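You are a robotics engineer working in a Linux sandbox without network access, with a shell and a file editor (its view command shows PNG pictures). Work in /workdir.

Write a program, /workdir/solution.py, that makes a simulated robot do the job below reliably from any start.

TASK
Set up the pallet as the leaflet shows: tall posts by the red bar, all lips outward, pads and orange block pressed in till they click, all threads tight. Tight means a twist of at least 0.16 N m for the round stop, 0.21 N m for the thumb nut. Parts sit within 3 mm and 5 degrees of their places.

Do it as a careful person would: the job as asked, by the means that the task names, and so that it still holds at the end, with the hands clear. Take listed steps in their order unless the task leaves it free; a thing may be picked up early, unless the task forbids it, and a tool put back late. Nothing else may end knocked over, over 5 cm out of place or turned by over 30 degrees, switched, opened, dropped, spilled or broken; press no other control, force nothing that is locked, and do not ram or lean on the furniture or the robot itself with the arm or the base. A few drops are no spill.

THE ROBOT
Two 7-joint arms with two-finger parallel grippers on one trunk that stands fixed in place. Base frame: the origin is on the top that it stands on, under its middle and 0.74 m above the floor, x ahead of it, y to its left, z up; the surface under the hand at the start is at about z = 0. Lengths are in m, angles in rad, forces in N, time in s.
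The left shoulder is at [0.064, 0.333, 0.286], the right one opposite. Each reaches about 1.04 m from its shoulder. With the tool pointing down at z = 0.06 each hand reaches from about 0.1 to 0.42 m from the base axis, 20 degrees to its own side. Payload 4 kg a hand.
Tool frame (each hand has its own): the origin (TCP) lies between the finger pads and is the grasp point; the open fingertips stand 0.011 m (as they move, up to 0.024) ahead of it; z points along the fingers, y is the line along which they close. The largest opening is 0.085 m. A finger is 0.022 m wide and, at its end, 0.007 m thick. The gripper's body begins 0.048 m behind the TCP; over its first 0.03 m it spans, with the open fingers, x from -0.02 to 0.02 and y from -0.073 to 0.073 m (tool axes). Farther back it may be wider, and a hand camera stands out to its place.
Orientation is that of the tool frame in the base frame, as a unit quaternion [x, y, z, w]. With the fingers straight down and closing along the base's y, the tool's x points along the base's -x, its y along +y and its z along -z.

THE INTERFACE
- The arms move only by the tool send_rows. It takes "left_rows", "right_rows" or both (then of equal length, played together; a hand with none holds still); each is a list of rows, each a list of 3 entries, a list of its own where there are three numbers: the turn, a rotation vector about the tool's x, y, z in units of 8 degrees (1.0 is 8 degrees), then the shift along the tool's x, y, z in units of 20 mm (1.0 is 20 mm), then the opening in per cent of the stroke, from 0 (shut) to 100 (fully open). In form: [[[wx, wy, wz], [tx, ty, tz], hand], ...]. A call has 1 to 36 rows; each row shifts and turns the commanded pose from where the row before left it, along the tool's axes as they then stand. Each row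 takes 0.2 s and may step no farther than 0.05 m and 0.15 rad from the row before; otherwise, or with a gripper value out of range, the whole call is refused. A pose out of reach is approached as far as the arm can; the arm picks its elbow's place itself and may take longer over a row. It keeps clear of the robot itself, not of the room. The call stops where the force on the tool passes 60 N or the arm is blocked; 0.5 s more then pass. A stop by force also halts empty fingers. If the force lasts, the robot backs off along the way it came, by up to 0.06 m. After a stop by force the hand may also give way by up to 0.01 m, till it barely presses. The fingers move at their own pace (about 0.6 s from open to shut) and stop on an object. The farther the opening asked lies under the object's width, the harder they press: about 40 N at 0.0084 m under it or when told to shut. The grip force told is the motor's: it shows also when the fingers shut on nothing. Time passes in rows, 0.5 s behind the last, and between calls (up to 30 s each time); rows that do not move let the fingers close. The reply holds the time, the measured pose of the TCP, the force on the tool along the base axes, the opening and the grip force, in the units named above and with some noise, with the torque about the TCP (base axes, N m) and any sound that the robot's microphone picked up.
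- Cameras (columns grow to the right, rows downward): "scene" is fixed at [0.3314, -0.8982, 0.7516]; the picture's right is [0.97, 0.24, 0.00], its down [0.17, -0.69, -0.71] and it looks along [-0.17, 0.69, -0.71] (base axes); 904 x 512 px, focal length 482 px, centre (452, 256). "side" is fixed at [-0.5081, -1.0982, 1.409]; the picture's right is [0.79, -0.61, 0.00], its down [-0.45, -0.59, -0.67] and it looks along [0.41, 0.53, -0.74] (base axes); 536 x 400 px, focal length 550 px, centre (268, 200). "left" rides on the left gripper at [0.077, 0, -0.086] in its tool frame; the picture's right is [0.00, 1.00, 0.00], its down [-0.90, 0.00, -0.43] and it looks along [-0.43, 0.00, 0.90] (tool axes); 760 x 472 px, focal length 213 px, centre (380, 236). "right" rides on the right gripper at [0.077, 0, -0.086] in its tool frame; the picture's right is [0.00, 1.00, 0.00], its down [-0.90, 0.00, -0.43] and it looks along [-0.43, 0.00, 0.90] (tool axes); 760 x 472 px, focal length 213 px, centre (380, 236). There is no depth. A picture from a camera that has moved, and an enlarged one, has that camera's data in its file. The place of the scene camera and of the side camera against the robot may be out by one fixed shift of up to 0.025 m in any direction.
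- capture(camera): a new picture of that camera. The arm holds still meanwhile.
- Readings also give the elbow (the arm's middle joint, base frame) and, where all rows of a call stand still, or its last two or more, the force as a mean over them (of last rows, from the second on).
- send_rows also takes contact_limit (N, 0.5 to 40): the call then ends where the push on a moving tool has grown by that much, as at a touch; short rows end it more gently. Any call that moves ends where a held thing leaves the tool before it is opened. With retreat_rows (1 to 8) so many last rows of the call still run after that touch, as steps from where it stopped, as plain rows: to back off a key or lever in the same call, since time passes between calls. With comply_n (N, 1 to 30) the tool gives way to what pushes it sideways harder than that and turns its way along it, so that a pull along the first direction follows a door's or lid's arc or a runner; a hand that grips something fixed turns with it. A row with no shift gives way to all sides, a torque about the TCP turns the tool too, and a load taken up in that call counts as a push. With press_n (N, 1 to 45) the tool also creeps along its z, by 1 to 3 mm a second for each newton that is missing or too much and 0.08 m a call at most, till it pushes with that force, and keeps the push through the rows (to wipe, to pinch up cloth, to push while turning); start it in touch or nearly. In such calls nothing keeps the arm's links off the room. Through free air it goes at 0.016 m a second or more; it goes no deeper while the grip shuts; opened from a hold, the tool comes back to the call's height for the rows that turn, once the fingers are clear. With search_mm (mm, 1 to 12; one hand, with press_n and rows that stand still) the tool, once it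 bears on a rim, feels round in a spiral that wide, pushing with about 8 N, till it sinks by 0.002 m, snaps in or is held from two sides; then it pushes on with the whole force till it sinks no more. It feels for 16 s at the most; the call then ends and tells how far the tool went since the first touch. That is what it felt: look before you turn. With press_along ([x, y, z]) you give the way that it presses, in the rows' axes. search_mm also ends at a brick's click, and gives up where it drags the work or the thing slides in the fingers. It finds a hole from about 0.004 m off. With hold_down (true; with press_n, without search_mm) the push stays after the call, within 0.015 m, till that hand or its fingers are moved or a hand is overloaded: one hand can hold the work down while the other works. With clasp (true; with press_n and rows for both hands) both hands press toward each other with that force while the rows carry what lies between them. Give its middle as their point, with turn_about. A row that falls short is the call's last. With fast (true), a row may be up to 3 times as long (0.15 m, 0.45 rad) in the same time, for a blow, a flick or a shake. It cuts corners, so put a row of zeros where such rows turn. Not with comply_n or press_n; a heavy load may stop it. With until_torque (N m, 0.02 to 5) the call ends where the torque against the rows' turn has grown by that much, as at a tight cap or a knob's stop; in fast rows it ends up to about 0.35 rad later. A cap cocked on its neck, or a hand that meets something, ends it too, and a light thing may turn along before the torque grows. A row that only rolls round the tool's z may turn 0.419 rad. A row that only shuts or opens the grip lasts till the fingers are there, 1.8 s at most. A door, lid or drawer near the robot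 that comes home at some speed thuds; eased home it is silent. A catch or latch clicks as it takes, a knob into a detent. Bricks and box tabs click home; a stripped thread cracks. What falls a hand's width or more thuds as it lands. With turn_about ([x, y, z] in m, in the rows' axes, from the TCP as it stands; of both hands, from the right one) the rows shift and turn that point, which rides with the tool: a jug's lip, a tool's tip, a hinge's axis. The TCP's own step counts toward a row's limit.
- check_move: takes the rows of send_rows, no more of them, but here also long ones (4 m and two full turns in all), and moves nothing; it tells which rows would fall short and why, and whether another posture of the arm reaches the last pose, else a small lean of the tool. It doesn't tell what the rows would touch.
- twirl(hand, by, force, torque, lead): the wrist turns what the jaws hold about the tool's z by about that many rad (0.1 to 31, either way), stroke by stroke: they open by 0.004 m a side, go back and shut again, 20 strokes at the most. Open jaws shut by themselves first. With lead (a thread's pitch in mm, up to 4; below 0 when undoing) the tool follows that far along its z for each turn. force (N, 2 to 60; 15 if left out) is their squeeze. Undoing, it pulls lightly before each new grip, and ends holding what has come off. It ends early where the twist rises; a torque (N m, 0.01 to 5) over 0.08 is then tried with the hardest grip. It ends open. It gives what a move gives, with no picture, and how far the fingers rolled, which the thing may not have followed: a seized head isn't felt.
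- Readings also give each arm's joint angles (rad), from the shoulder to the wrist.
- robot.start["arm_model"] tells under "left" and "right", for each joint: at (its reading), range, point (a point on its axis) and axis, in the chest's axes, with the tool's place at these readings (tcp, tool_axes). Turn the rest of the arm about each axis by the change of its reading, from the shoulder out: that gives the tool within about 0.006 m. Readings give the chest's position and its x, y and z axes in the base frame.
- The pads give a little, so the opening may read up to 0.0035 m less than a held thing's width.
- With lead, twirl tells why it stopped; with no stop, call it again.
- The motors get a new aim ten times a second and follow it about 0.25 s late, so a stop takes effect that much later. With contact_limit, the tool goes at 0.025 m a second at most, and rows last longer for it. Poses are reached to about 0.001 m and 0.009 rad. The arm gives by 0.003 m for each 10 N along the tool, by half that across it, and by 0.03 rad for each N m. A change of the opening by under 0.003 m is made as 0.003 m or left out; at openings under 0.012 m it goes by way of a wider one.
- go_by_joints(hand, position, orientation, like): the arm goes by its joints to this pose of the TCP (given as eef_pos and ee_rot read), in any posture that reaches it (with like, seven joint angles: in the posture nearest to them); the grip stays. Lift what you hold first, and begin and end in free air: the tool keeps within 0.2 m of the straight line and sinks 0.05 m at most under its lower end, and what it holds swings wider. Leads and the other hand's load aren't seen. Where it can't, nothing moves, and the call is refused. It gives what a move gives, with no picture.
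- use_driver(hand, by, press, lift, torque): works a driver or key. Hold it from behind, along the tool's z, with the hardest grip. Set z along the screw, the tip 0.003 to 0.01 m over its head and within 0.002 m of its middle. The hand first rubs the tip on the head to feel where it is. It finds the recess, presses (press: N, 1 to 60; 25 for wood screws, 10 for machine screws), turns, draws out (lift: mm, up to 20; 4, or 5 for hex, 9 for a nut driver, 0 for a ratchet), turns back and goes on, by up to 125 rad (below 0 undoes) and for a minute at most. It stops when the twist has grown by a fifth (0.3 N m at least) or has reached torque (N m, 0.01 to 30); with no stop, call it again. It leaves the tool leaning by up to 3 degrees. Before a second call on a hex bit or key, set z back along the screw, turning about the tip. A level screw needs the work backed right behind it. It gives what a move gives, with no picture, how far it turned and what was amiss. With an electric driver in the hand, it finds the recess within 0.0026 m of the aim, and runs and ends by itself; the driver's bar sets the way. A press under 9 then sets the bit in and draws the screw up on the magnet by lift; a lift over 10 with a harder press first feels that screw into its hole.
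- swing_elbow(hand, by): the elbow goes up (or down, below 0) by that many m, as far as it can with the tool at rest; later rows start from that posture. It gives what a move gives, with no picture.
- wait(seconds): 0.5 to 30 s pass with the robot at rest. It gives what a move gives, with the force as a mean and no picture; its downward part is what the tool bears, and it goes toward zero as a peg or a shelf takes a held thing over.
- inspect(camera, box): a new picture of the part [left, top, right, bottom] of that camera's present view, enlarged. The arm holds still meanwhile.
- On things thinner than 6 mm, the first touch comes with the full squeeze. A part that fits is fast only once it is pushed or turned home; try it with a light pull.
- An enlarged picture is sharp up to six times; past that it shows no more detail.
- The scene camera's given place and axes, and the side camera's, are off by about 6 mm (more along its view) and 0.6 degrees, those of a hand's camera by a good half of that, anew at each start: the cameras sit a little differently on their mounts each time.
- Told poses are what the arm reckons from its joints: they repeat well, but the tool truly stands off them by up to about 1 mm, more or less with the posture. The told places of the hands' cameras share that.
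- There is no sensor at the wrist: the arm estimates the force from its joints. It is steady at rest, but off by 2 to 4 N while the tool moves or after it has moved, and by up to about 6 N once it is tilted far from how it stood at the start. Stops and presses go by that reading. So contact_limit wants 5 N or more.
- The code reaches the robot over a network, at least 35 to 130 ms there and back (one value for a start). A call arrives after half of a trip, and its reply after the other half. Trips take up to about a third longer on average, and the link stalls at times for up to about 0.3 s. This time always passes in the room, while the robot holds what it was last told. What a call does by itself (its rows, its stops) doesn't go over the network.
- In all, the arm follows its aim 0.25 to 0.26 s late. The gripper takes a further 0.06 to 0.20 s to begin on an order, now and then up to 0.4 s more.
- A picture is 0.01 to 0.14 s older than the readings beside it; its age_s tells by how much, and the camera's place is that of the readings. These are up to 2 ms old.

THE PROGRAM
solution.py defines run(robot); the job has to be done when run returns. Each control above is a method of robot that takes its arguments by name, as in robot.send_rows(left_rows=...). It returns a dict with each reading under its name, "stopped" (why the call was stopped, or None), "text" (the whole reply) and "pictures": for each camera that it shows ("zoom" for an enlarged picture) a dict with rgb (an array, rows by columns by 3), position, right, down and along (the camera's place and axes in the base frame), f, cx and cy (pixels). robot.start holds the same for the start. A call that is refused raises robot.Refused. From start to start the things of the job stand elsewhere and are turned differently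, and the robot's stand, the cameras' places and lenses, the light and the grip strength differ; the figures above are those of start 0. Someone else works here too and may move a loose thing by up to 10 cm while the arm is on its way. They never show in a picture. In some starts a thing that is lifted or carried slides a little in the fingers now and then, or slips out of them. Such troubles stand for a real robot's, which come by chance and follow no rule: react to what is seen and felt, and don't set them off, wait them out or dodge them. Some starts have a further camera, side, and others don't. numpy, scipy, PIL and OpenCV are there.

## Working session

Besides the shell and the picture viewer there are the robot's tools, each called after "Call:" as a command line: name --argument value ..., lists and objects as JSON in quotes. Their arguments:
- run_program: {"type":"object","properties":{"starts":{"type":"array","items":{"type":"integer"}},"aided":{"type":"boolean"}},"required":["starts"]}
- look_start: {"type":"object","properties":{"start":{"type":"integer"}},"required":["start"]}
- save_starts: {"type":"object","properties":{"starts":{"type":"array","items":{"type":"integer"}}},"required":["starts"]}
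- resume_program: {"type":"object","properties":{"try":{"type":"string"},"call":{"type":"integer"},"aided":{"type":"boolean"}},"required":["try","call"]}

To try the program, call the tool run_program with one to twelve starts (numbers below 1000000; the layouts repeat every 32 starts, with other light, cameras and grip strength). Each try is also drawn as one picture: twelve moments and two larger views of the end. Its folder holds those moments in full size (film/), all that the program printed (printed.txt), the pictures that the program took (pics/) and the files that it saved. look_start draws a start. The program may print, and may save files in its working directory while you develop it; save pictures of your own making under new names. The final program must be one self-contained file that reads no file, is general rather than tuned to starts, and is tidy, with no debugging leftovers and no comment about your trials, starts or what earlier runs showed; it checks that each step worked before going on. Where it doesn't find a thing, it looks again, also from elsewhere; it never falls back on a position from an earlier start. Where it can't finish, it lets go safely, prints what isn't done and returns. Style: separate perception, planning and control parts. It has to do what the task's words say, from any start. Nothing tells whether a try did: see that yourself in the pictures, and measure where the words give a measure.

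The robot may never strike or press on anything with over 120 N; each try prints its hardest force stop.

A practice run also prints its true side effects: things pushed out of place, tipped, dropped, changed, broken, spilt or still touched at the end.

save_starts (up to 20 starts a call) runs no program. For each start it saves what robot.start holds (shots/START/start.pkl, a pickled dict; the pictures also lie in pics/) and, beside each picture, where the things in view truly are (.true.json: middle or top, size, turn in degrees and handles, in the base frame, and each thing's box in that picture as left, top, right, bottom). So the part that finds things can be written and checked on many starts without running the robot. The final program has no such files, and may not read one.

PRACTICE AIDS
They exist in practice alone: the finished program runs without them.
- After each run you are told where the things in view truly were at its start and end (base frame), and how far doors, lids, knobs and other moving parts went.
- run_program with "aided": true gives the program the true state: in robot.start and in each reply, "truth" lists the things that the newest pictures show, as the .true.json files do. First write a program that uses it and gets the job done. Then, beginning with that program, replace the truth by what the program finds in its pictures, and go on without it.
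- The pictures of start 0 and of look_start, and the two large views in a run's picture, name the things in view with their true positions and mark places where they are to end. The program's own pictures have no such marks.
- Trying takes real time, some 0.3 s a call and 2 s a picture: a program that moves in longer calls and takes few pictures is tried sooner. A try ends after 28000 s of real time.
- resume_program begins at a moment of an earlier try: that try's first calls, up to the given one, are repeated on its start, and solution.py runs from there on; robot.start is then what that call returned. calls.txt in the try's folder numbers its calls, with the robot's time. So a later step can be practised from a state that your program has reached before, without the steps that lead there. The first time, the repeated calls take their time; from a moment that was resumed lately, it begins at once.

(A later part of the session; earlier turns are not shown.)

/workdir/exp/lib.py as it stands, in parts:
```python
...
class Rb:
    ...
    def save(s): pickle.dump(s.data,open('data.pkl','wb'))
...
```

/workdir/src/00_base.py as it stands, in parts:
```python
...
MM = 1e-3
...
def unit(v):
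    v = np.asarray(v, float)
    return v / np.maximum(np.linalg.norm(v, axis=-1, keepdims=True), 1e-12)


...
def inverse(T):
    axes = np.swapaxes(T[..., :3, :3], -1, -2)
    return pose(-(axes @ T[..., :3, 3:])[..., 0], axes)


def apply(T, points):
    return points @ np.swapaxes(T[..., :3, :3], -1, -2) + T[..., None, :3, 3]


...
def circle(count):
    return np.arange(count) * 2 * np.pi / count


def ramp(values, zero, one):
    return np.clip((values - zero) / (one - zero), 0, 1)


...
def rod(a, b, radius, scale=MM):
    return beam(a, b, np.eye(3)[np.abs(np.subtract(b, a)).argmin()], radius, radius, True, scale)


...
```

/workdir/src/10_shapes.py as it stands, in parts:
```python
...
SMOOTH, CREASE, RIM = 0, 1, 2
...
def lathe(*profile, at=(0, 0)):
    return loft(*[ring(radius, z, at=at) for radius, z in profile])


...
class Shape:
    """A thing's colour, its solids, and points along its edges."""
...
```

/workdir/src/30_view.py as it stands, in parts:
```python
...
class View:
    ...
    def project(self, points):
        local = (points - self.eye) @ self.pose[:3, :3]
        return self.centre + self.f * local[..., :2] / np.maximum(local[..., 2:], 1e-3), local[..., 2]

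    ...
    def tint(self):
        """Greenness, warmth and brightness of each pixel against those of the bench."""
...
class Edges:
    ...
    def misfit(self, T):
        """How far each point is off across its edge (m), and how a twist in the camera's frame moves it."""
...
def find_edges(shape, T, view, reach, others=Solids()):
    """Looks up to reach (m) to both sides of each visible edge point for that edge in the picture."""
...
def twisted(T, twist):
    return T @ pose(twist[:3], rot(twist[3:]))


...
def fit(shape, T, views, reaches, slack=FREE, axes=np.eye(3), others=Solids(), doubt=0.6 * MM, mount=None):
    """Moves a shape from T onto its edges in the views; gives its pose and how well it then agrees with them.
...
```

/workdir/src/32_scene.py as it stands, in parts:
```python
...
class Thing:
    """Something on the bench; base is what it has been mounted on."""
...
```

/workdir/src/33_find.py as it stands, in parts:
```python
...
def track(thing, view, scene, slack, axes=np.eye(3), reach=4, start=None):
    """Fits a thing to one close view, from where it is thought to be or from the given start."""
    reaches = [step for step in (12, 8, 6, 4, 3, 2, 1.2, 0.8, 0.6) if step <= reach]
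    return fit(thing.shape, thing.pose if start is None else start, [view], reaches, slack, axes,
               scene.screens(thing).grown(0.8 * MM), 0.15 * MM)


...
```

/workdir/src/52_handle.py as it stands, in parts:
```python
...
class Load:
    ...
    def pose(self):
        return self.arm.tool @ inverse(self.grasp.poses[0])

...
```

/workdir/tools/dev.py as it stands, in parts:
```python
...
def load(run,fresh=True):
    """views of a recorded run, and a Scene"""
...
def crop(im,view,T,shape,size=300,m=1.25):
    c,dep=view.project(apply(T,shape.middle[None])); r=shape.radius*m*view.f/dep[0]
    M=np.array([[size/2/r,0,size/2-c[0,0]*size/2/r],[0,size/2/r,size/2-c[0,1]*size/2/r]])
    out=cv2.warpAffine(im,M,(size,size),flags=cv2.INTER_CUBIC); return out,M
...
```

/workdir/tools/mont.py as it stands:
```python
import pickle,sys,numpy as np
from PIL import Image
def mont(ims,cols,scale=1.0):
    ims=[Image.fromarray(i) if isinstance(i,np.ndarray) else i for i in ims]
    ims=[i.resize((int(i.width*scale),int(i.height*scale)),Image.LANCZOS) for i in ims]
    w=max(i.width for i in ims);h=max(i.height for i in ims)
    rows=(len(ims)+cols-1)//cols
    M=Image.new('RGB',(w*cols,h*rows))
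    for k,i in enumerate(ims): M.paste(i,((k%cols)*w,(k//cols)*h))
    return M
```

View /workdir/view/v.png

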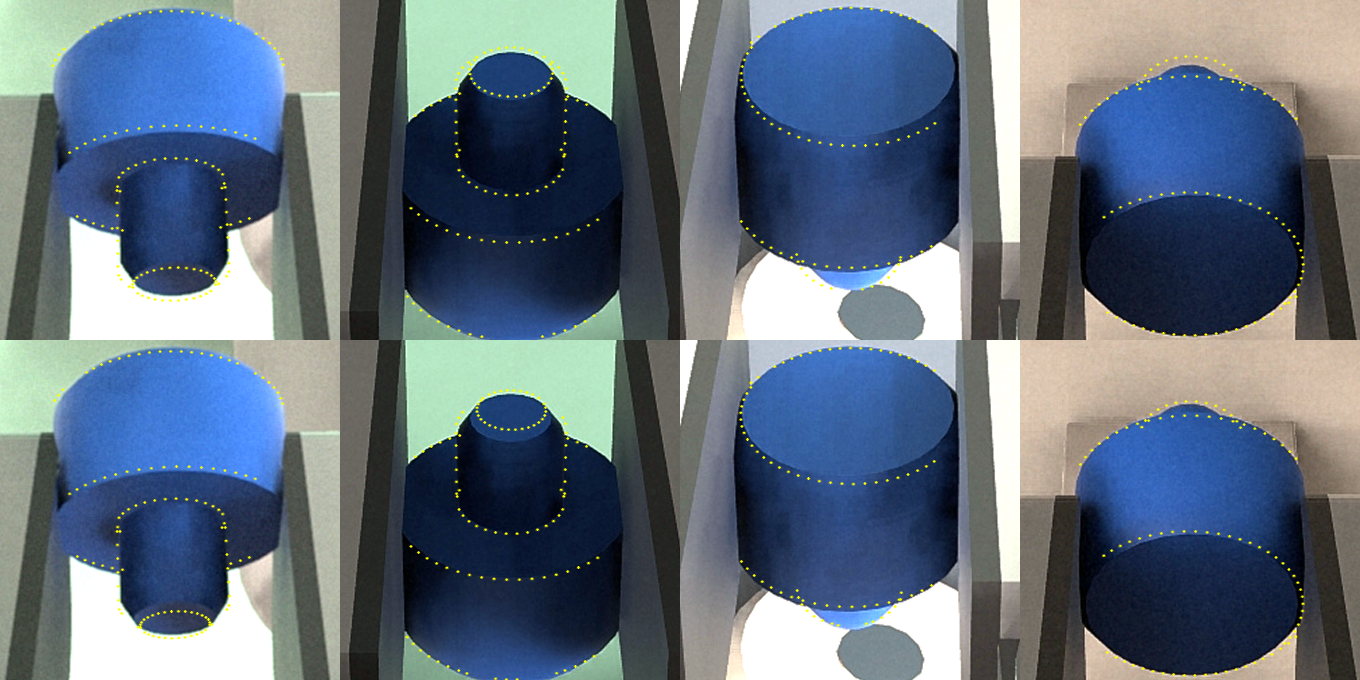

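```bash
cd /workdir && export PYTHONPATH=$PYTHONPATH:tools OMP_NUM_THREADS=1 && cat > /tmp/p2.py <<'EOF'
from dev import *
from scipy.optimize import minimize
def mk(rt,ch,hc,hz,L,H,R,r):
    e=lathe((rt,-L),(r,-L+ch),(r,0),(R,0),(R,H-hz),(R-hc,H))
    top=np.isclose(e[:,2],H)&np.isclose(e[:,5],H)|np.isclose(e[:,2],-L)&np.isclose(e[:,5],-L)
    e[top,12]=CREASE
    return Shape("blue", rod((0, 0, 0), (0, 0, 10), 9) + rod((0, 0, -8), (0, 0, 2), 4), [e], 1, folds=0)
def gp(p,e): return pose(np.array(p)*MM,Rotation.from_euler('xyz',e,degrees=True).as_matrix())
g15=gp((0,-1.4,28.9),(180,15,-90))
cases=[('023_start34',97,gp((0,-4.5,-19.3),(0,-30,-90))),('023_start4',97,gp((0,-17.9,-1.5),(-90,90,0))),('023_start24',89,gp((0,-17.9,8.5),(-90,-90,0))),('025_start16',200,g15),('025_start13',176,g15),
 ('023_start24',96,gp((0,-18,-12.5),(-90,-90,0))),('023_start40',88,gp((0,-9.9,-26.1),(0,-45,-90))),('023_start34',107,gp((0,0,-26.5),(0,0,-90)))]
C=[]; p0=np.array([3,1.8,1.1,1.1,8,10,9,4.])
for run,n,G in cases:
    views,sc,d=load(run,False); sc.things=[]; v=views[n]; tool=v.arms[v.camera=='right'][1]
    T,s=track(Thing('pad',mk(*p0),tool@inverse(G)),v,sc,(1e-3,1e-3,0.3e-3,0.05,0.05,0.05),tool[:3,:3],2); C.append((v,tool,T)); print(n,round(s,2))
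def cost(p):
    S=mk(*p); tot=[]
    for v,tool,T0 in C:
        T,s=fit(S,T0,[v],(0.8,0.5),(1e-3,1e-3,0.3e-3,0.05,0.05,0.05),tool[:3,:3],doubt=0.15*MM)
        e=find_edges(S,T,v,0.8*MM); off=e.misfit(T)[0]/MM; w=e.stretch*ramp(e.weights,0.02,0.15)
        tot.append((w*np.minimum(off**2,0.25)).sum()/w.sum())
    return np.sqrt(np.mean(tot))
p=p0.copy(); best=cost(p); print(best)
for step in (0.3,0.15,0.1):
    for i in range(8):
        for sgn in (1,-1):
            while True:
                q=p.copy(); q[i]+=sgn*step; c=cost(q)
                if c<best-1e-4: p,best=q,c
                else: break
    print(p,best)
EOF
python3 /tmp/p2.py
cat > /tmp/p3.py <<'EOF'
from dev import *
for run,n,pts in (('025_start16',207,[(370,285),(340,300)]),('025_start13',177,[(390,275),(400,300)]),('025_start13',191,[(385,285)]),('025_start13',190,[(150,60),(100,150),(270,270),(380,300)])):
    views,sc,d=load(run,False); v=views[n]; print(run,n,v.rgb.shape)
    for x,y in pts: 
        x,y=int(x*v.size[0]/760),int(y*v.size[0]/760); print('   ',v.rgb[y,x],v.tint()[y-3:y+4,x-3:x+4].mean((0,1)),v.tint()[y-3:y+4,x-3:x+4].std((0,1)))
EOF
python3 /tmp/p3.py
```

```text
97 0.79
97 0.81
89 0.75
200 0.78
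176 0.8
96 0.79
88 0.74
107 0.8
0.2552434575674198
[ 3.   1.8  1.4  1.4  6.8 10.6  8.7  3.4] 0.1688190533868773
[ 3.    1.8   0.95  1.4   6.8  10.75  8.7   3.4 ] 0.12377326139624723
[ 3.    1.8   0.95  1.4   6.8  10.75  8.7   3.4 ] 0.12377326139624723
025_start16 207 (472, 760, 3)
    [51 54 68] [-0.242 -0.25  -0.633] [0.01  0.012 0.005]
    [51 53 64] [-0.246 -0.213 -0.672] [0.001 0.003 0.008]
025_start13 177 (472, 760, 3)
    [51 58 73] [-0.269 -0.257 -0.396] [0.013 0.017 0.011]
    [57 64 79] [-0.268 -0.255 -0.331] [0.007 0.012 0.014]
025_start13 191 (472, 760, 3)
    [57 61 79] [-0.28  -0.256 -0.357] [0.009 0.012 0.019]
025_start13 190 (472, 760, 3)
    [58 61 65] [-0.203 -0.04  -0.617] [0.011 0.008 0.015]
    [61 66 67] [-0.19  -0.051 -0.572] [0.007 0.013 0.011]
    [26 28 28] [-0.19   0.086 -1.059] [0.009 0.024 0.276]
    [19 32 54] [-0.259 -0.794 -1.205] [0.016 0.049 0.026]
```

```bash
cd /workdir && export PYTHONPATH=$PYTHONPATH:tools OMP_NUM_THREADS=1 && cat > /tmp/p2.py <<'EOF'
from dev import *
from PIL import Image
from scipy.optimize import least_squares
def prof(p): rt,ch,hc,hz,L,H,R,r=p; return np.array([(rt,-L),(r,-L+ch),(r,0),(R,0),(R,H-hz),(R-hc,H)])
def mk(p):
    P=prof(p); e=lathe(*P)
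    top=np.isclose(e[:,2],P[-1,1])&np.isclose(e[:,5],P[-1,1])|np.isclose(e[:,2],P[0,1])&np.isclose(e[:,5],P[0,1])
    e[top,12]=CREASE
    return Shape("blue", rod((0, 0, 0), (0, 0, 10), 9) + rod((0, 0, -8), (0, 0, 2), 4), [e], 1, folds=0)
def gp(p,e): return pose(np.array(p)*MM,Rotation.from_euler('xyz',e,degrees=True).as_matrix())
g15=gp((0,-1.4,28.9),(180,15,-90))
cases=[('023_start34',97,gp((0,-4.5,-19.3),(0,-30,-90))),('023_start4',97,gp((0,-17.9,-1.5),(-90,90,0))),('023_start24',89,gp((0,-17.9,8.5),(-90,-90,0))),('025_start16',200,g15),('025_start13',176,g15),
 ('023_start24',96,gp((0,-18,-12.5),(-90,-90,0))),('023_start40',88,gp((0,-9.9,-26.1),(0,-45,-90))),('023_start34',107,gp((0,0,-26.5),(0,0,-90)))]
C=[]; p=np.array([3,1.8,1.1,1.1,8,10,9,4.])
for run,n,G in cases:
    views,sc,d=load(run,False); sc.things=[]; v=views[n]; tool=v.arms[v.camera=='right'][1]
    T,s=track(Thing('pad',mk(p),tool@inverse(G)),v,sc,(1e-3,1e-3,0.3e-3,0.05,0.05,0.05),tool[:3,:3],2); C.append([v,tool,T])
for it in range(4):
    S=mk(p); E=[find_edges(S,T,v,0.9*MM) for v,_,T in C]; P0=prof(p)
    W=[]
    for e in E:
        rz=np.column_stack([np.hypot(*e.points[:,:2].T),e.points[:,2]])/MM; best=np.full(len(rz),9.); w=np.zeros((len(rz),6))
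        for k in range(5):
            d=P0[k+1]-P0[k]; t=np.clip((rz-P0[k])@d/(d@d),0,1); dist=np.linalg.norm(rz-P0[k]-t[:,None]*d,axis=1); m=dist<best
            w[m]=0; w[m,k]=1-t[m]; w[m,k+1]=t[m]; best[m]=dist[m]
        W.append(w)
    def res(x):
        dP=prof(x[:8])-P0; out=[(x[6]-9)*20]
        out=[np.array(out)]
        for k,(e,w,(v,tool,T)) in enumerate(zip(E,W,C)):
            d=w@dP*MM; pts=e.points+np.column_stack([unit(e.points[:,:2])*d[:,:1],d[:,1]])
            tw=x[8+6*k:14+6*k]; off=replace(e,points=pts).misfit(twisted(T,tw*(MM,MM,MM,.01,.01,.01)))[0]/MM
            out+=[off*np.sqrt(e.stretch*ramp(e.weights,0.02,0.15)),tw*0.1]
        return np.concatenate(out)
    r=least_squares(res,np.r_[p,np.zeros(6*len(C))],loss='soft_l1',f_scale=0.15); p=r.x[:8]
    for k,c in enumerate(C): c[2]=twisted(c[2],r.x[8+6*k:14+6*k]*(MM,MM,MM,.01,.01,.01))
    print(p,r.cost)
ims=[]; S=mk(p)
for v,tool,T in C:
    out,M=crop(np.clip(v.rgb*1.8,0,255).astype(np.uint8),v,T,S,300,1.05)
    e=find_edges(S,T,v,1*MM); px=v.project(apply(T,e.points))[0]@M[:,:2].T+M[:,2]
    for q in px: cv2.circle(out,tuple(np.round(q*16).astype(int).tolist()),12,(255,255,0),-1,cv2.LINE_AA,4)
    ims.append(out); print((inverse(tool)@T)[:3,3]*1e3)
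Image.fromarray(np.vstack([np.hstack(ims[:4]),np.hstack(ims[4:])])).save('view/v.png')
EOF
python3 /tmp/p2.py
```

```text
[ 2.942  1.035  1.29   1.583  7.323 10.932  8.99   3.944] 4.8971421910278865
[  18.977 -732.869    1.28     1.648 -720.223   11.055    8.997    3.942] 2.795722503388016
[ -16.608 1056.416    1.29     1.683 1069.03    11.068    8.997    3.881] 5.654328329041736
[  176.384 -8927.737     1.303     1.708 -8915.062    11.076     8.998     3.921] 3.1276873079560854
[ 3.18   0.673 19.713]
[-3.225  0.613 19.244]
[-10.741   0.635  19.277]
[ 3.289 -0.817 32.377]
[ 4.231 -0.393 32.75 ]
[11.3   -1.317 21.486]
[ 8.576  0.237 26.889]
[-1.965 -0.754 30.885]
```

View /workdir/view/v.png

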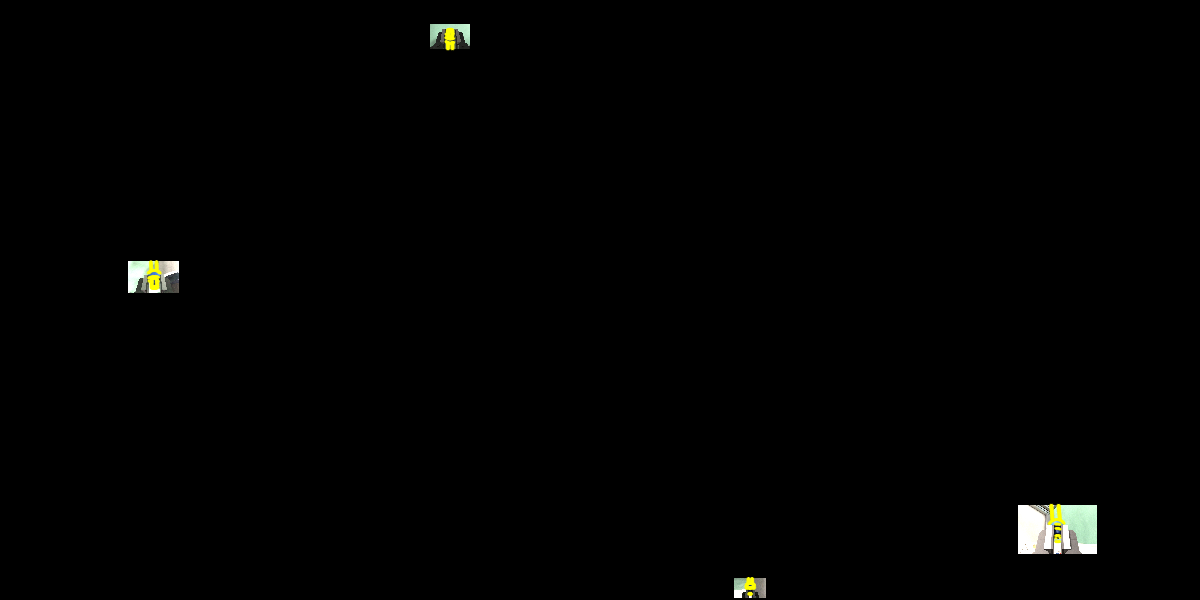

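```bash
cd /workdir && export PYTHONPATH=$PYTHONPATH:tools OMP_NUM_THREADS=1 && sed -i 's/p=np.array(\[3,1.8,1.1,1.1,8,10,9,4.\])/p=np.array([3,1.2,1.3,1.5,7,11,9,4.])/; s/out=\[(x\[6\]-9)\*20\]/out=[(x[6]-9)*20,(x[4]+x[5]-18)*5,*((x[:8]-[3,1.2,1.3,1.5,7,11,9,4])*0.5)]/; s/rod((0, 0, 0), (0, 0, 10), 9) + rod((0, 0, -8)/rod((0, 0, 0), (0, 0, 10), 9) + rod((0, 0, -6.5)/' /tmp/p2.py && python3 /tmp/p2.py
```

```text
[ 2.985  1.22   1.28   1.653  7.115 10.918  8.968  3.946] 3.9434238583131718
[ 2.995  1.191  1.302  1.754  7.137 10.886  8.994  3.933] 3.7344009333081742
[ 2.986  1.152  1.304  1.76   7.133 10.891  8.995  3.923] 3.6635820192187047
[ 2.983  1.119  1.308  1.763  7.136 10.887  8.996  3.922] 3.5967371262963708
[ 3.832  0.683 18.786]
[-2.551  0.591 18.356]
[-9.792  0.677 18.111]
[ 4.028 -0.819 31.226]
[ 4.959 -0.477 31.635]
[11.851 -1.272 20.636]
[ 7.896  0.188 29.22 ]
[-1.213 -0.596 29.609]
```

View /workdir/view/v.png

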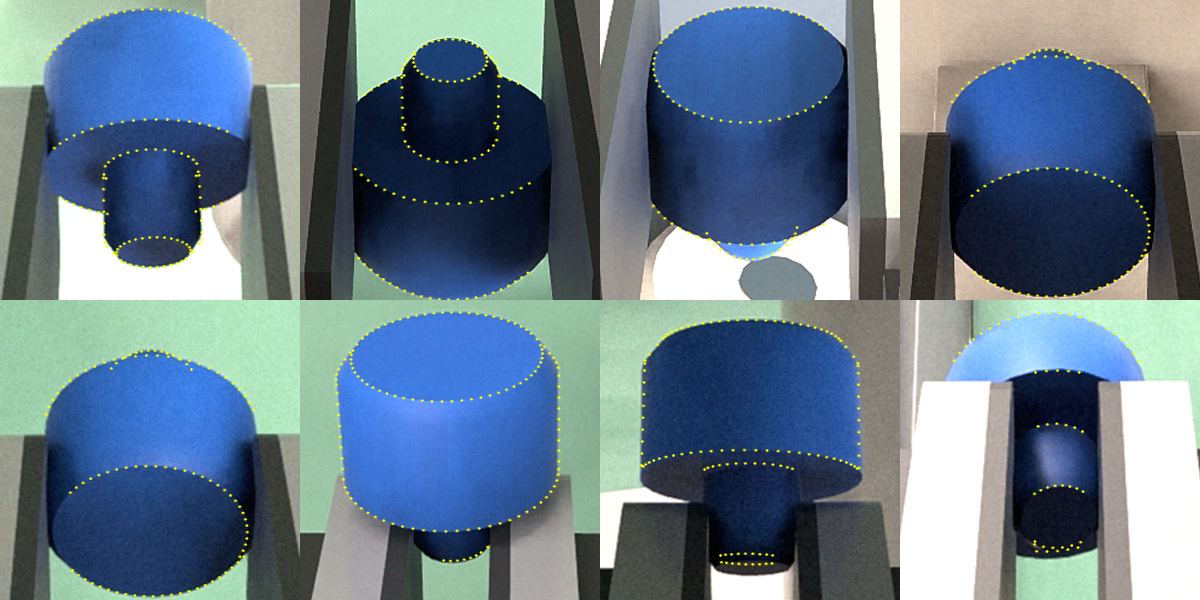

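```bash
cd /workdir; ls; wc -l src/*.py; cp -r src bak/src_c6; cat src/00_base.py src/10_shapes.py src/11_parts.py
```

```text
bak
exp
pics
runs
shots
solution.py
src
start0
tools
view
   208 src/00_base.py
    79 src/10_shapes.py
   128 src/11_parts.py
    89 src/20_kin.py
    77 src/21_body.py
   244 src/30_view.py
    53 src/31_locate.py
   119 src/32_scene.py
   232 src/33_find.py
   136 src/40_space.py
    33 src/41_stance.py
   363 src/42_grasp.py
   173 src/50_control.py
   185 src/51_survey.py
   288 src/52_handle.py
   119 src/53_job.py
  2526 total
import contextlib
import functools
import itertools
from dataclasses import dataclass, field, replace

import cv2
import numpy as np
from scipy.spatial import ConvexHull, cKDTree
from scipy.spatial.transform import Rotation

MM = 1e-3
X, Y, Z = np.eye(3)
SIDES = ("left", "right")


# =============================================================================
# Geometry
# =============================================================================

def unit(v):
    v = np.asarray(v, float)
    return v / np.maximum(np.linalg.norm(v, axis=-1, keepdims=True), 1e-12)


def rot(vector):
    return Rotation.from_rotvec(vector).as_matrix()


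def pose(position=(0, 0, 0), axes=np.eye(3)):
    """A rigid transform (or a stack of them) as a 4 x 4 matrix."""
    position, axes = np.asarray(position, float), np.asarray(axes, float)
    T = np.zeros(np.broadcast_shapes(position.shape[:-1], axes.shape[:-2]) + (4, 4))
    T[..., :3, :3], T[..., :3, 3], T[..., 3, 3] = axes, position, 1
    return T


def turn(axis, angle):
    return pose(axes=rot(np.multiply.outer(angle, axis)))


def inverse(T):
    axes = np.swapaxes(T[..., :3, :3], -1, -2)
    return pose(-(axes @ T[..., :3, 3:])[..., 0], axes)


def apply(T, points):
    return points @ np.swapaxes(T[..., :3, :3], -1, -2) + T[..., None, :3, 3]


def shifted(T, by):
    return pose(by) @ T


def angle_between(A, B):
    trace = np.einsum("...ij,...ij->...", A[..., :3, :3], B[..., :3, :3])
    return np.arccos(np.clip((trace - 1) / 2, -1, 1))


def between(A, B, share):
    """The poses on the straight way from A to B."""
    share = np.asarray(share, float)[..., None]
    return pose(A[:3, 3] + share * (B - A)[:3, 3],
                A[:3, :3] @ rot(share * Rotation.from_matrix(A[:3, :3].T @ B[:3, :3]).as_rotvec()))


def circle(count):
    return np.arange(count) * 2 * np.pi / count


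def ramp(values, zero, one):
    return np.clip((values - zero) / (one - zero), 0, 1)


def frame(z, y):
    """Axes with the given z, and with y as near to the given one as can be."""
    z = unit(z)
    x = unit(np.cross(y, z))
    return np.stack(np.broadcast_arrays(x, np.cross(z, x), z), -1)


class Solids:
    """Boxes and cylinders (along their z), for distances and lines of sight."""

    def __init__(self, poses=(), halves=(), rounds=()):
        self.poses = np.array(poses, float).reshape(-1, 4, 4)
        self.halves = np.array(halves, float).reshape(-1, 3)
        self.rounds = np.array(rounds, bool)

    def __len__(self):
        return len(self.halves)

    def __add__(self, other):
        return Solids(np.concatenate([self.poses, other.poses]), np.concatenate([self.halves, other.halves]),
                      np.concatenate([self.rounds, other.rounds]))

    def __getitem__(self, which):
        return Solids(self.poses[which], self.halves[which], self.rounds[which])

    def moved(self, T):
        return Solids(T @ self.poses, self.halves, self.rounds)

    def grown(self, by):
        return Solids(self.poses, self.halves + by, self.rounds)

    def _local(self, points):
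        """Points (n, 3) in the frame of each solid, as (3, solids, n)."""
        back = inverse(self.poses).transpose(1, 0, 2)[:3].astype(np.float32)
        return (back[..., :3].reshape(-1, 3) @ points.T.astype(np.float32)).reshape(3, len(self), -1) + back[..., 3:]

    def distances(self, points):
        """Signed distance from each solid (rows) to each point (columns)."""
        x, y, z = np.abs(self._local(points))
        x[self.rounds] = np.hypot(x[self.rounds], y[self.rounds])
        y[self.rounds] = 0
        for values, half in zip((x, y, z), self.halves.T.astype(np.float32)):
            values -= half[:, None]
        inner = np.minimum(np.maximum(np.maximum(x, y), z), 0)
        return np.sqrt(np.maximum(x, 0) ** 2 + np.maximum(y, 0) ** 2 + np.maximum(z, 0) ** 2) + inner

    def distance(self, points, far=0.06):
        """Signed distance from each point to the nearest solid, counted up to far."""
        flat = points.reshape(-1, 3)
        result = np.full(len(flat), far)
        for k in range(0, len(flat), 8000):
            chunk = flat[k:k + 8000]
            low, high = chunk.min(0) - far, chunk.max(0) + far
            close = self[((self.poses[:, :3, 3] + self.extents > low) & (self.poses[:, :3, 3] - self.extents < high)).all(1)]
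            if len(close):
                result[k:k + 8000] = np.minimum(close.distances(chunk).min(0), far)
        return result.reshape(points.shape[:-1])

    def extents(self):
        return (np.abs(self.poses[:, :3, :3]) @ self.halves[..., None])[..., 0]

    def near(self, centre, radius):
        return self[self.distances(np.reshape(centre, (-1, 3))).min(1) < radius] if len(self) else self

    def hide(self, points, eye):
        """Which of the points cannot be seen from the eye."""
        if not len(self) or not len(points):
            return np.zeros(len(points), bool)
        if len(points) > 4000:
            return np.concatenate([self.hide(half, eye) for half in np.array_split(points, 2)])
        start = self._local(points)
        way = self._local(eye[None]) - start + np.float32(1e-9)
        half = self.halves.T[..., None].astype(np.float32)
        a, b = (-half - start) / way, (half - start) / way
        enter, leave = np.minimum(a, b).max(0), np.maximum(a, b).min(0)
        square = way[0] ** 2 + way[1] ** 2
        middle = -(start[0] * way[0] + start[1] * way[1]) / square
        chord = np.sqrt(np.maximum(middle ** 2 - (start[0] ** 2 + start[1] ** 2 - half[0] ** 2) / square, 0))
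        enter = np.where(self.rounds[:, None], np.maximum(enter, middle - chord), enter)
        leave = np.where(self.rounds[:, None], np.minimum(leave, middle + chord), leave)
        return (np.maximum(enter, 0) < np.minimum(leave, 1)).any(0)

    def corners(self):
        """For each solid, points whose hull it is."""
        return [apply(T, half * np.concatenate([ring(1, z, 16) if is_round else rectangle(2, 2, z) for z in (-1, 1)]))
                for T, half, is_round in zip(self.poses, self.halves, self.rounds)]

    def skin(self, spacing):
        """Points spread over the surfaces."""
        points = []
        for T, half, is_round in zip(self.poses, self.halves, self.rounds):
            steps = [np.linspace(-1, 1, int(np.ceil(2 * h / spacing)) + 1) for h in half]
            cube = np.stack(np.meshgrid(*steps), -1).reshape(-1, 3)
            cube = cube[np.abs(cube).max(1) > 0.999]
            if is_round:
                cube[:, :2] = unit(cube[:, :2]) * np.abs(cube[:, :2]).max(1, keepdims=True)
            points.append(apply(T, cube * half))
        points = np.concatenate(points)
        return points[self.distance(points) > -MM]


def joined(solids):
    return sum(solids, Solids())


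def box(low, high, scale=MM):
    low, high = np.array(low) * scale, np.array(high) * scale
    return Solids([pose((low + high) / 2)], [np.abs(high - low) / 2], [False])


def beam(a, b, across, half_width, half_depth, is_round=False, scale=MM):
    """A box from a to b whose width lies across."""
    a, b = np.array(a) * scale, np.array(b) * scale
    return Solids([pose((a + b) / 2, frame(b - a, across))],
                  [[half_depth * scale, half_width * scale, np.linalg.norm(b - a) / 2]], [is_round])


def rod(a, b, radius, scale=MM):
    return beam(a, b, np.eye(3)[np.abs(np.subtract(b, a)).argmin()], radius, radius, True, scale)


def ring(radius, z, count=32, at=(0, 0)):
    angle = circle(count)
    return np.stack([at[0] + radius * np.cos(angle), at[1] + radius * np.sin(angle), np.full(count, float(z))], 1)


def rectangle(length, width, z, at=(0, 0), corner=0):
    """Corners in anticlockwise order, rounded off if asked."""
    points = []
    for k, sign in enumerate(np.array([(1, 1), (-1, 1), (-1, -1), (1, -1)])):
        for angle in (k + np.linspace(0, 1, 5 if corner else 1)) * np.pi / 2:
            xy = at + sign * (np.array([length, width]) / 2 - corner) + corner * np.array([np.cos(angle), np.sin(angle)])
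            points.append([*xy, z])
    return np.array(points, float)


# =============================================================================
# What the things look like (drawn in mm)
# =============================================================================

SMOOTH, CREASE, RIM = 0, 1, 2


def loft(*rings):
    """The edges of a skin over anticlockwise rings: ends, the two faces' normals and the sort."""
    here = np.array(rings, float)
    ahead = np.roll(here, -1, 1)
    sides = unit(np.cross(ahead[1:] - here[:-1], here[1:] - ahead[:-1]))
    cap = np.broadcast_to(unit(np.cross(here[0], ahead[0]).sum(0)), (1,) + here.shape[1:])
    faces = np.concatenate([-cap, sides, cap])
    edges = np.concatenate([np.concatenate([here, ahead, faces[:-1], faces[1:]], 2).reshape(-1, 12),
                            np.concatenate([here[:-1], here[1:], np.roll(sides, 1, 1), sides], 2).reshape(-1, 12)])
    bend = (edges[:, 6:9] * edges[:, 9:12]).sum(1)
    return np.column_stack([edges, np.where(bend < 0.6, CREASE, SMOOTH)])


def lathe(*profile, at=(0, 0)):
    return loft(*[ring(radius, z, at=at) for radius, z in profile])


def rim(loop):
    """The edge of a hole or a dark mark that is seen with its loop running anticlockwise."""
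    ahead = np.roll(loop, -1, 0)
    normal = np.broadcast_to(unit(np.cross(loop, ahead).sum(0)), loop.shape)
    return np.column_stack([loop, ahead, normal, normal, np.full(len(loop), RIM)])


def groove(radius, z):
    """The lower edge of a dark line round a cylinder."""
    loop = ring(radius, z)
    ahead = np.roll(loop, -1, 0)
    normal = unit((loop + ahead) * (1, 1, 0))
    return np.column_stack([loop, ahead, normal, normal, np.full(len(loop), RIM)])


class Shape:
    """A thing's colour, its solids, and points along its edges."""

    def __init__(self, colour, solids, edges, spacing=1.5, folds=1, flips=False, unseen=Solids()):
        """folds: how often it looks the same in a turn about z (0: always); flips: also upside down."""
        self.colour, self.solids, self.folds, self.flips = colour, solids, folds, flips
        self.bulk = solids + unseen
        edges = np.concatenate(edges)
        length = np.linalg.norm(edges[:, 3:6] - edges[:, :3], axis=1)
        counts = np.maximum(np.round(length / spacing), 1).astype(int)
        share = np.concatenate([(np.arange(n) + 0.5) / n for n in counts])[:, None]
        self.corners = edges[ConvexHull(edges[:, :3]).vertices, :3] * MM
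        self.stretch = np.repeat(length / counts / spacing, counts)
        edges = np.repeat(edges, counts, 0)
        self.points = (edges[:, :3] * (1 - share) + edges[:, 3:6] * share) * MM
        self.tangents = unit(edges[:, 3:6] - edges[:, :3])
        self.faces = edges[:, 6:12].reshape(-1, 2, 3)
        self.sorts = edges[:, 12].astype(int)
        self.outward = np.where(self.sorts[:, None] == RIM, np.cross(self.faces[:, 0], self.tangents),
                                unit(self.faces.sum(1)))
        self.middle = (self.corners.min(0) + self.corners.max(0)) / 2
        self.radius = np.linalg.norm(self.corners - self.middle, axis=1).max()

    def twins(self, count=24):
        """The turns that leave the shape as it is."""
        count = self.folds or count
        turns = turn(Z, circle(count))
        return np.concatenate([turns, turns @ turn(X, np.pi)]) if self.flips else turns

    def twin_near(self, T, other):
        """The same placing of the shape as T, with its axes as near as can be to those of the other."""
        twins = T @ self.twins(360)
        return twins[angle_between(twins, other).argmin()]

    def difference(self, T, other):
        """How far apart two placings are, and by what angle."""
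        return (np.linalg.norm(apply(T, self.middle[None]) - apply(other, self.middle[None])),
                angle_between(T @ self.twins(72), other).min())


def deck_shape():
    angle = np.linspace(-np.pi / 2, np.pi / 2, 13)
    outline = np.vstack([np.column_stack([65 + 85 * np.cos(angle), 85 * np.sin(angle)]), [(-150, 85), (-150, -85)]])
    edges = [loft(*[np.column_stack([outline, np.full(len(outline), z)]) for z in (-14, 0)]),
             rim(rectangle(24.4, 10.4, 0, (-8, 0)))]
    edges += [rim(rectangle(20.4, 20.4, 0, (x, y))) for x in (-68, 52) for y in (-56, 56)]
    plate = box((-150, -85, -14), (65, 85, 0)) + rod((65, 0, -14), (65, 0, 0), 84.5)
    studs = rod((-128, 28, 0), (-128, 28, 32), 3) + rod((-128, -28, 0), (-128, -28, 32), 3) + rod((112, 0, 0), (112, 0, 16), 4)
    return Shape("cream", plate, edges, 2.5, unseen=studs + box((-135, -70, -26), (100, 70, -10)))


def post_shape(height):
    profile = np.array([(-19, 0), (19, 0), (19, height + 20), (14, height + 20), (9, height + 13.5), (9, height),
                        (-19, height)])
    edges = [loft(*[np.column_stack([np.full(len(profile), x), profile]) for x in (-17, 17)]),
             loft(rectangle(16.6, 16.6, -12), rectangle(20, 20, -10.3), rectangle(20, 20, 0)),
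             rim(ring(4.2, height, 16, (0, -3)))]
    solids = (box((-17, -19, 0), (17, 19, height)) + box((-17, 9, height - 2), (17, 19, height + 14))
              + box((-17, 14, height), (17, 19, height + 20)) + box((-9.5, -9.5, -12), (9.5, 9.5, 2)))
    return Shape("cream", solids, edges)


def pad_shape():
    edges = [lathe((3, -8), (4, -7), (4, 0), (9, 0), (9, 9), (8, 10))]
    return Shape("blue", rod((0, 0, 0), (0, 0, 10), 9) + rod((0, 0, -8), (0, 0, 2), 4), edges, 1, folds=0)


def block_shape():
    edges = [loft(rectangle(38, 22, 0, corner=0.5), rectangle(40, 24, 1, corner=1.5),
                  rectangle(40, 24, 11, corner=1.5), rectangle(38, 22, 12, corner=0.5)),
             loft(rectangle(24, 10, -8), rectangle(24, 10, 0)), rim(ring(6.6, 12, 24))]
    return Shape("orange", box((-20, -12, 0), (20, 12, 12)) + box((-12, -5, -8), (12, 5, 2)), edges, folds=2)


def bar_shape():
    edges = [loft(rectangle(24, 100, -10, corner=4), rectangle(24, 100, 10, corner=4))]
    edges += [rim(ring(3.6, 10 * up, 16, (0, y))[::up]) for up in (1, -1) for y in (28, -28)]
    return Shape("red", box((-12, -49.5, -10), (12, 49.5, 10)), edges, folds=2, flips=True)


def stop_shape():
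    edges = [lathe((17.5, 0), (17.5, 57.7), (15.2, 60)), rim(ring(4.3, 0, 16)[::-1]), rim(ring(5, 60, 16)),
             groove(17.5, 17.3)]
    return Shape("cream", rod((0, 0, 0), (0, 0, 60), 17.5), edges, folds=0)


def nut_shape():
    lobes = 13 + 0.9 * np.cos(np.arange(48) * np.pi / 3)
    edges = [loft(ring(lobes, 4, 48), ring(lobes, 17, 48)), lathe((8, 0), (8, 4)),
             rim(ring(3.3, 17, 16)), rim(ring(3.3, 0, 16)[::-1])]
    return Shape("black", rod((0, 0, 4), (0, 0, 17), 13.2) + rod((0, 0, 0), (0, 0, 6), 8), edges, folds=8)


def tray_shape(length, width, height):
    edges = [loft(rectangle(length, width, 0, corner=8), rectangle(length, width, height, corner=8))]
    return Shape("slate", box((-length / 2, -width / 2, 0), (length / 2, width / 2, height)), edges, 3,
                 folds=4 if length == width else 2)


def leaflet_shape():
    """A card that leans back along y over its flat foot."""
    lean = pose((0, -95, 1), rot(X * np.radians(62)))
    edges = [loft(*[apply(lean, rectangle(420, 298, z, (0, 149))) for z in (-1, 1)])]
    card = box((-210, 0, -3), (210, 298, 1)).moved(pose(lean[:3, 3] * MM, lean[:3, :3]))
    return Shape("cream", card + box((-210, -96, -2), (210, 96, 2)), edges, 6, unseen=box((-130, -5, 0), (130, 75, 160)))


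# The bench's top, and what stands about it: x points to its back, y along it to the wall.
BENCH = np.array([0.425, 0.65])
BENCH_TOP = Shape("bench", box((-425, -650, -30), (425, 650, 0)), [loft(*[rectangle(850, 1300, z) for z in (-30, 0)])], 12)
BINS = box((248, -530, 310), (430, -390, 416)) + box((248, 390, 310), (430, 530, 416))
ROOM = (box((410, -1500, -100), (900, 1500, 1500)) + box((-1500, 670, -100), (900, 1200, 1500)) + BINS
        + box((-425, -1500, -100), (425, -720, 150)) + box((150, -1500, 0), (425, -720, 700)))

DECK, DECK_TOP = deck_shape(), 26 * MM
# The deck's top, and the holes, label and screws on it.
DECK_FACE = box((-147, -82, -0.1), (65, 82, 0)) + rod((65, 0, -0.1), (65, 0, 0), 82)
DECK_MARKS = joined(box((x - a, y - b, -1), (x + a, y + b, 0)) for x, y, a, b in [
    (-68, 56, 10, 10), (-68, -56, 10, 10), (52, 56, 10, 10), (52, -56, 10, 10), (-8, 0, 12, 5), (-8, -68, 20, 8),
    (-130, 70, 4, 4), (-130, -70, 4, 4), (-70, 0, 4, 4), (55, 0, 4, 4)]) + DECK.bulk[2:5]
# The large things: their shape, the height of its origin, and the heights at which to look for it.
LARGE = {"leaflet": (leaflet_shape(), 0, (0.001, 0.05, 0.1, 0.15, 0.2, 0.25)), "deck": (DECK, DECK_TOP, (0.025,)),
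         "pad board": (tray_shape(210, 180, 14), 0, (0.013,)), "post holder": (tray_shape(170, 170, 18), 0, (0.017,))}
FLOORS = np.array([0, 6, 14, 18, 26]) * MM
LOBES = turn(Z, np.pi / 8)[:3, :3]


@dataclass(eq=False)
class Kind:
    """A sort of part. Lengths are in mm."""
    shape: Shape
    count: int
    pinches: list       # where fingers can press: closing axis, width, middle, half breadth, half height, cost
    rests: list         # how it can be set down: which way is then up, and how shaky that is
    top: tuple          # the middle of the face that is up when it is mounted
    entry: float        # how far above its seat it meets its hole or stud
    sunk: float         # how far above its seat it may stay under a light push
    fussy: float = 1.0  # how much a leaning hand is to be shunned when it is put in
    clicks: bool = False
    pitch: float = 0.0
    tight: float = 0.0  # the least twist that its thread has to bear, in N m
    stem: float = 0.0   # the width of a pinch that leaves the rest of it free for the other hand


def post_kind(height):
    middle = height / 2
    return Kind(post_shape(height), 2, [(X, 34, middle * Z, 19, middle, 0), (Y, 38, middle * Z, 17, middle, 1)],
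                [(Z, 1.2), (X, 0), (-X, 0), (Y, 0), (-Y, 0)], (0, -6, height), entry=12, sunk=2)


KINDS = {
    "block": Kind(block_shape(), 1, [(Y, 24, 6 * Z, 18, 5, 0), (X, 40, 6 * Z, 10, 5, 0.3)],
                  [(Z, 1), (X, 1.5), (-Z, 0)], (0, 0, 12), entry=8, sunk=2, fussy=4, clicks=True),
    "bar": Kind(bar_shape(), 1, [(X, 24, 0 * Y, 45, 10, 0), (Z, 20, 0 * Y, 45, 12, 0),
                                 (X, 24, 34 * Y, 12, 10, 1.2), (Z, 20, 34 * Y, 12, 12, 1.2)],
                [(Z, 0), (X, 0), (Y, 2)], (0, 0, 10), entry=32, sunk=2, fussy=2),
    "nut": Kind(nut_shape(), 2, [(LOBES @ X, 26, 10.5 * Z, 5, 6.5, 0)], [(Z, 0), (LOBES @ X, 1)], (0, 0, 17),
                entry=12, sunk=7, fussy=2, pitch=1.0, tight=0.21),
    "stop": Kind(stop_shape(), 1, [(X, 35, 29 * Z, 0, 28, 0)], [(Z, 0.5), (X, 1)], (0, 0, 60),
                 entry=16, sunk=8, pitch=1.25, tight=0.16),
    "tall post": post_kind(52),
    "short post": post_kind(30),
    "pad": Kind(pad_shape(), 4, [(X, 18, 4.5 * Z, 0, 4.5, 0), (X, 8, -3.5 * Z, 0, 3.5, 0)], [(Z, 1), (X, 0.5), (-Z, 0)],
                (0, 0, 10), entry=8, sunk=2, fussy=6, clicks=True, stem=8),
}
SHAPES = {name: kind.shape for name, kind in KINDS.items()}
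```

```bash
cd /workdir; python3 tools/lg.py 025_start19 | cut -c1-220 | tail -150
```

```text
## 025_start19
213 found nut 0.48 [431.3 -110.2 2.5][36.6 -4.9 -74.7] [40, 54, 59, 71]
283 found nut 0.26 [161.8 -171.6 31.9][-90. 0. 0.9] [91, 93, 94]
298 confirm block 0.77 97 [1.8 -0.7 -1.2 2.3 1.9 -0.3]
357 descent the force on the tool changed by as much as was asked; the commanded pose now lies on the row's line, as far along as the tool got [-0.8 -1.6 -13.8 8.4 3.2 3.4] [
358 TROUBLE bar the bar is not where it was
457 TROUBLE nut the nut has shifted
727 twirl the twist at the wrist ros 0.3 60 [-0.1 0.5 0.5] 0.54 41.1
742 twirl the twist at the wrist ros 0.6 60 [-0.2 0.9 0.] 0.37 41.1
1013 twirl the twist at the wrist ros 0.3 60 [0.3 0.5 -0.8] 0.56 41.1
1029 twirl the twist at the wrist ros 0.6 60 [-0.2 1. 0.1] 0.43 41.1
1281 twirl the twist at the wrist ros 0.25 18 [0.8 0. 1.] 1.47 51.7
1297 twirl the twist at the wrist ros 0.25 60 [-0.1 0.8 0.4] 0.04 51.7
1311 twirl the twist at the wrist ros 0.5 60 [0.9 -0.2 0.7] 0.12 51.7
1652 offered 0.58 205 [-0.5 1. -0.6 -1.2 0.6 0.1]
1658 taken 17.3 [0.5 0. -0.1 -2.3 0.6 -9.2] [-1.66 -0.83 0.3] [-1.61 -3.83 0.44]
1669 in hand 0.57 206 [0.1 -0.2 0. 0.1 9.9 -0.] 17.3
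1696 press search off [-2. 0.3 3.1] [0.16 -0.19 1.48] it sank and bears again
1727 refused left [1.24 1.23 0.02 0.52 -0.54 1.48 -1.38] [1.21 0.24 -0.16 1.76 0.46 1.11 1.58] [140.8 -370.1 101.6][-179.9 29.9 12.5] [263. -41.7 279.7][180. 21.9 -179.9]
1763 stopped the force on the tool passed its limit at 60 N (the readings are from after the stop) 0.018
1764 press search off [0.4 0.2 5.3] [-2.43 0.86 -1.54] the force on the tool passed its limit at 60 N (the readings are from after the stop)
1771 press 30 {} off [0.6 -0.3 -10.9] [-3.12 5.69 29.06] None
1776 locate deck 0.19 218 [0. 2. -0.1 0.2 0. 0.2]
1776 TROUBLE pad the deck is not where it was
1794 TROUBLE pad no way to take the pad
1819 TROUBLE pad no way to take the pad
1843 TROUBLE pad no way to take the pad
1867 TROUBLE pad no way to take the pad
1893 TROUBLE pad no way to take the pad
1922 TROUBLE pad no way to take the pad
1950 TROUBLE pad no way to take the pad
1976 TROUBLE pad no way to take the pad
2002 TROUBLE pad no way to take the pad
2025 TROUBLE pad no way to take the pad
2051 TROUBLE pad no way to take the pad
2078 TROUBLE pad no way to take the pad
2104 TROUBLE pad no way to take the pad
2125 TROUBLE pad no way to take the pad
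2149 TROUBLE pad no way to take the pad
2167 end 371 MB cpu 217
```

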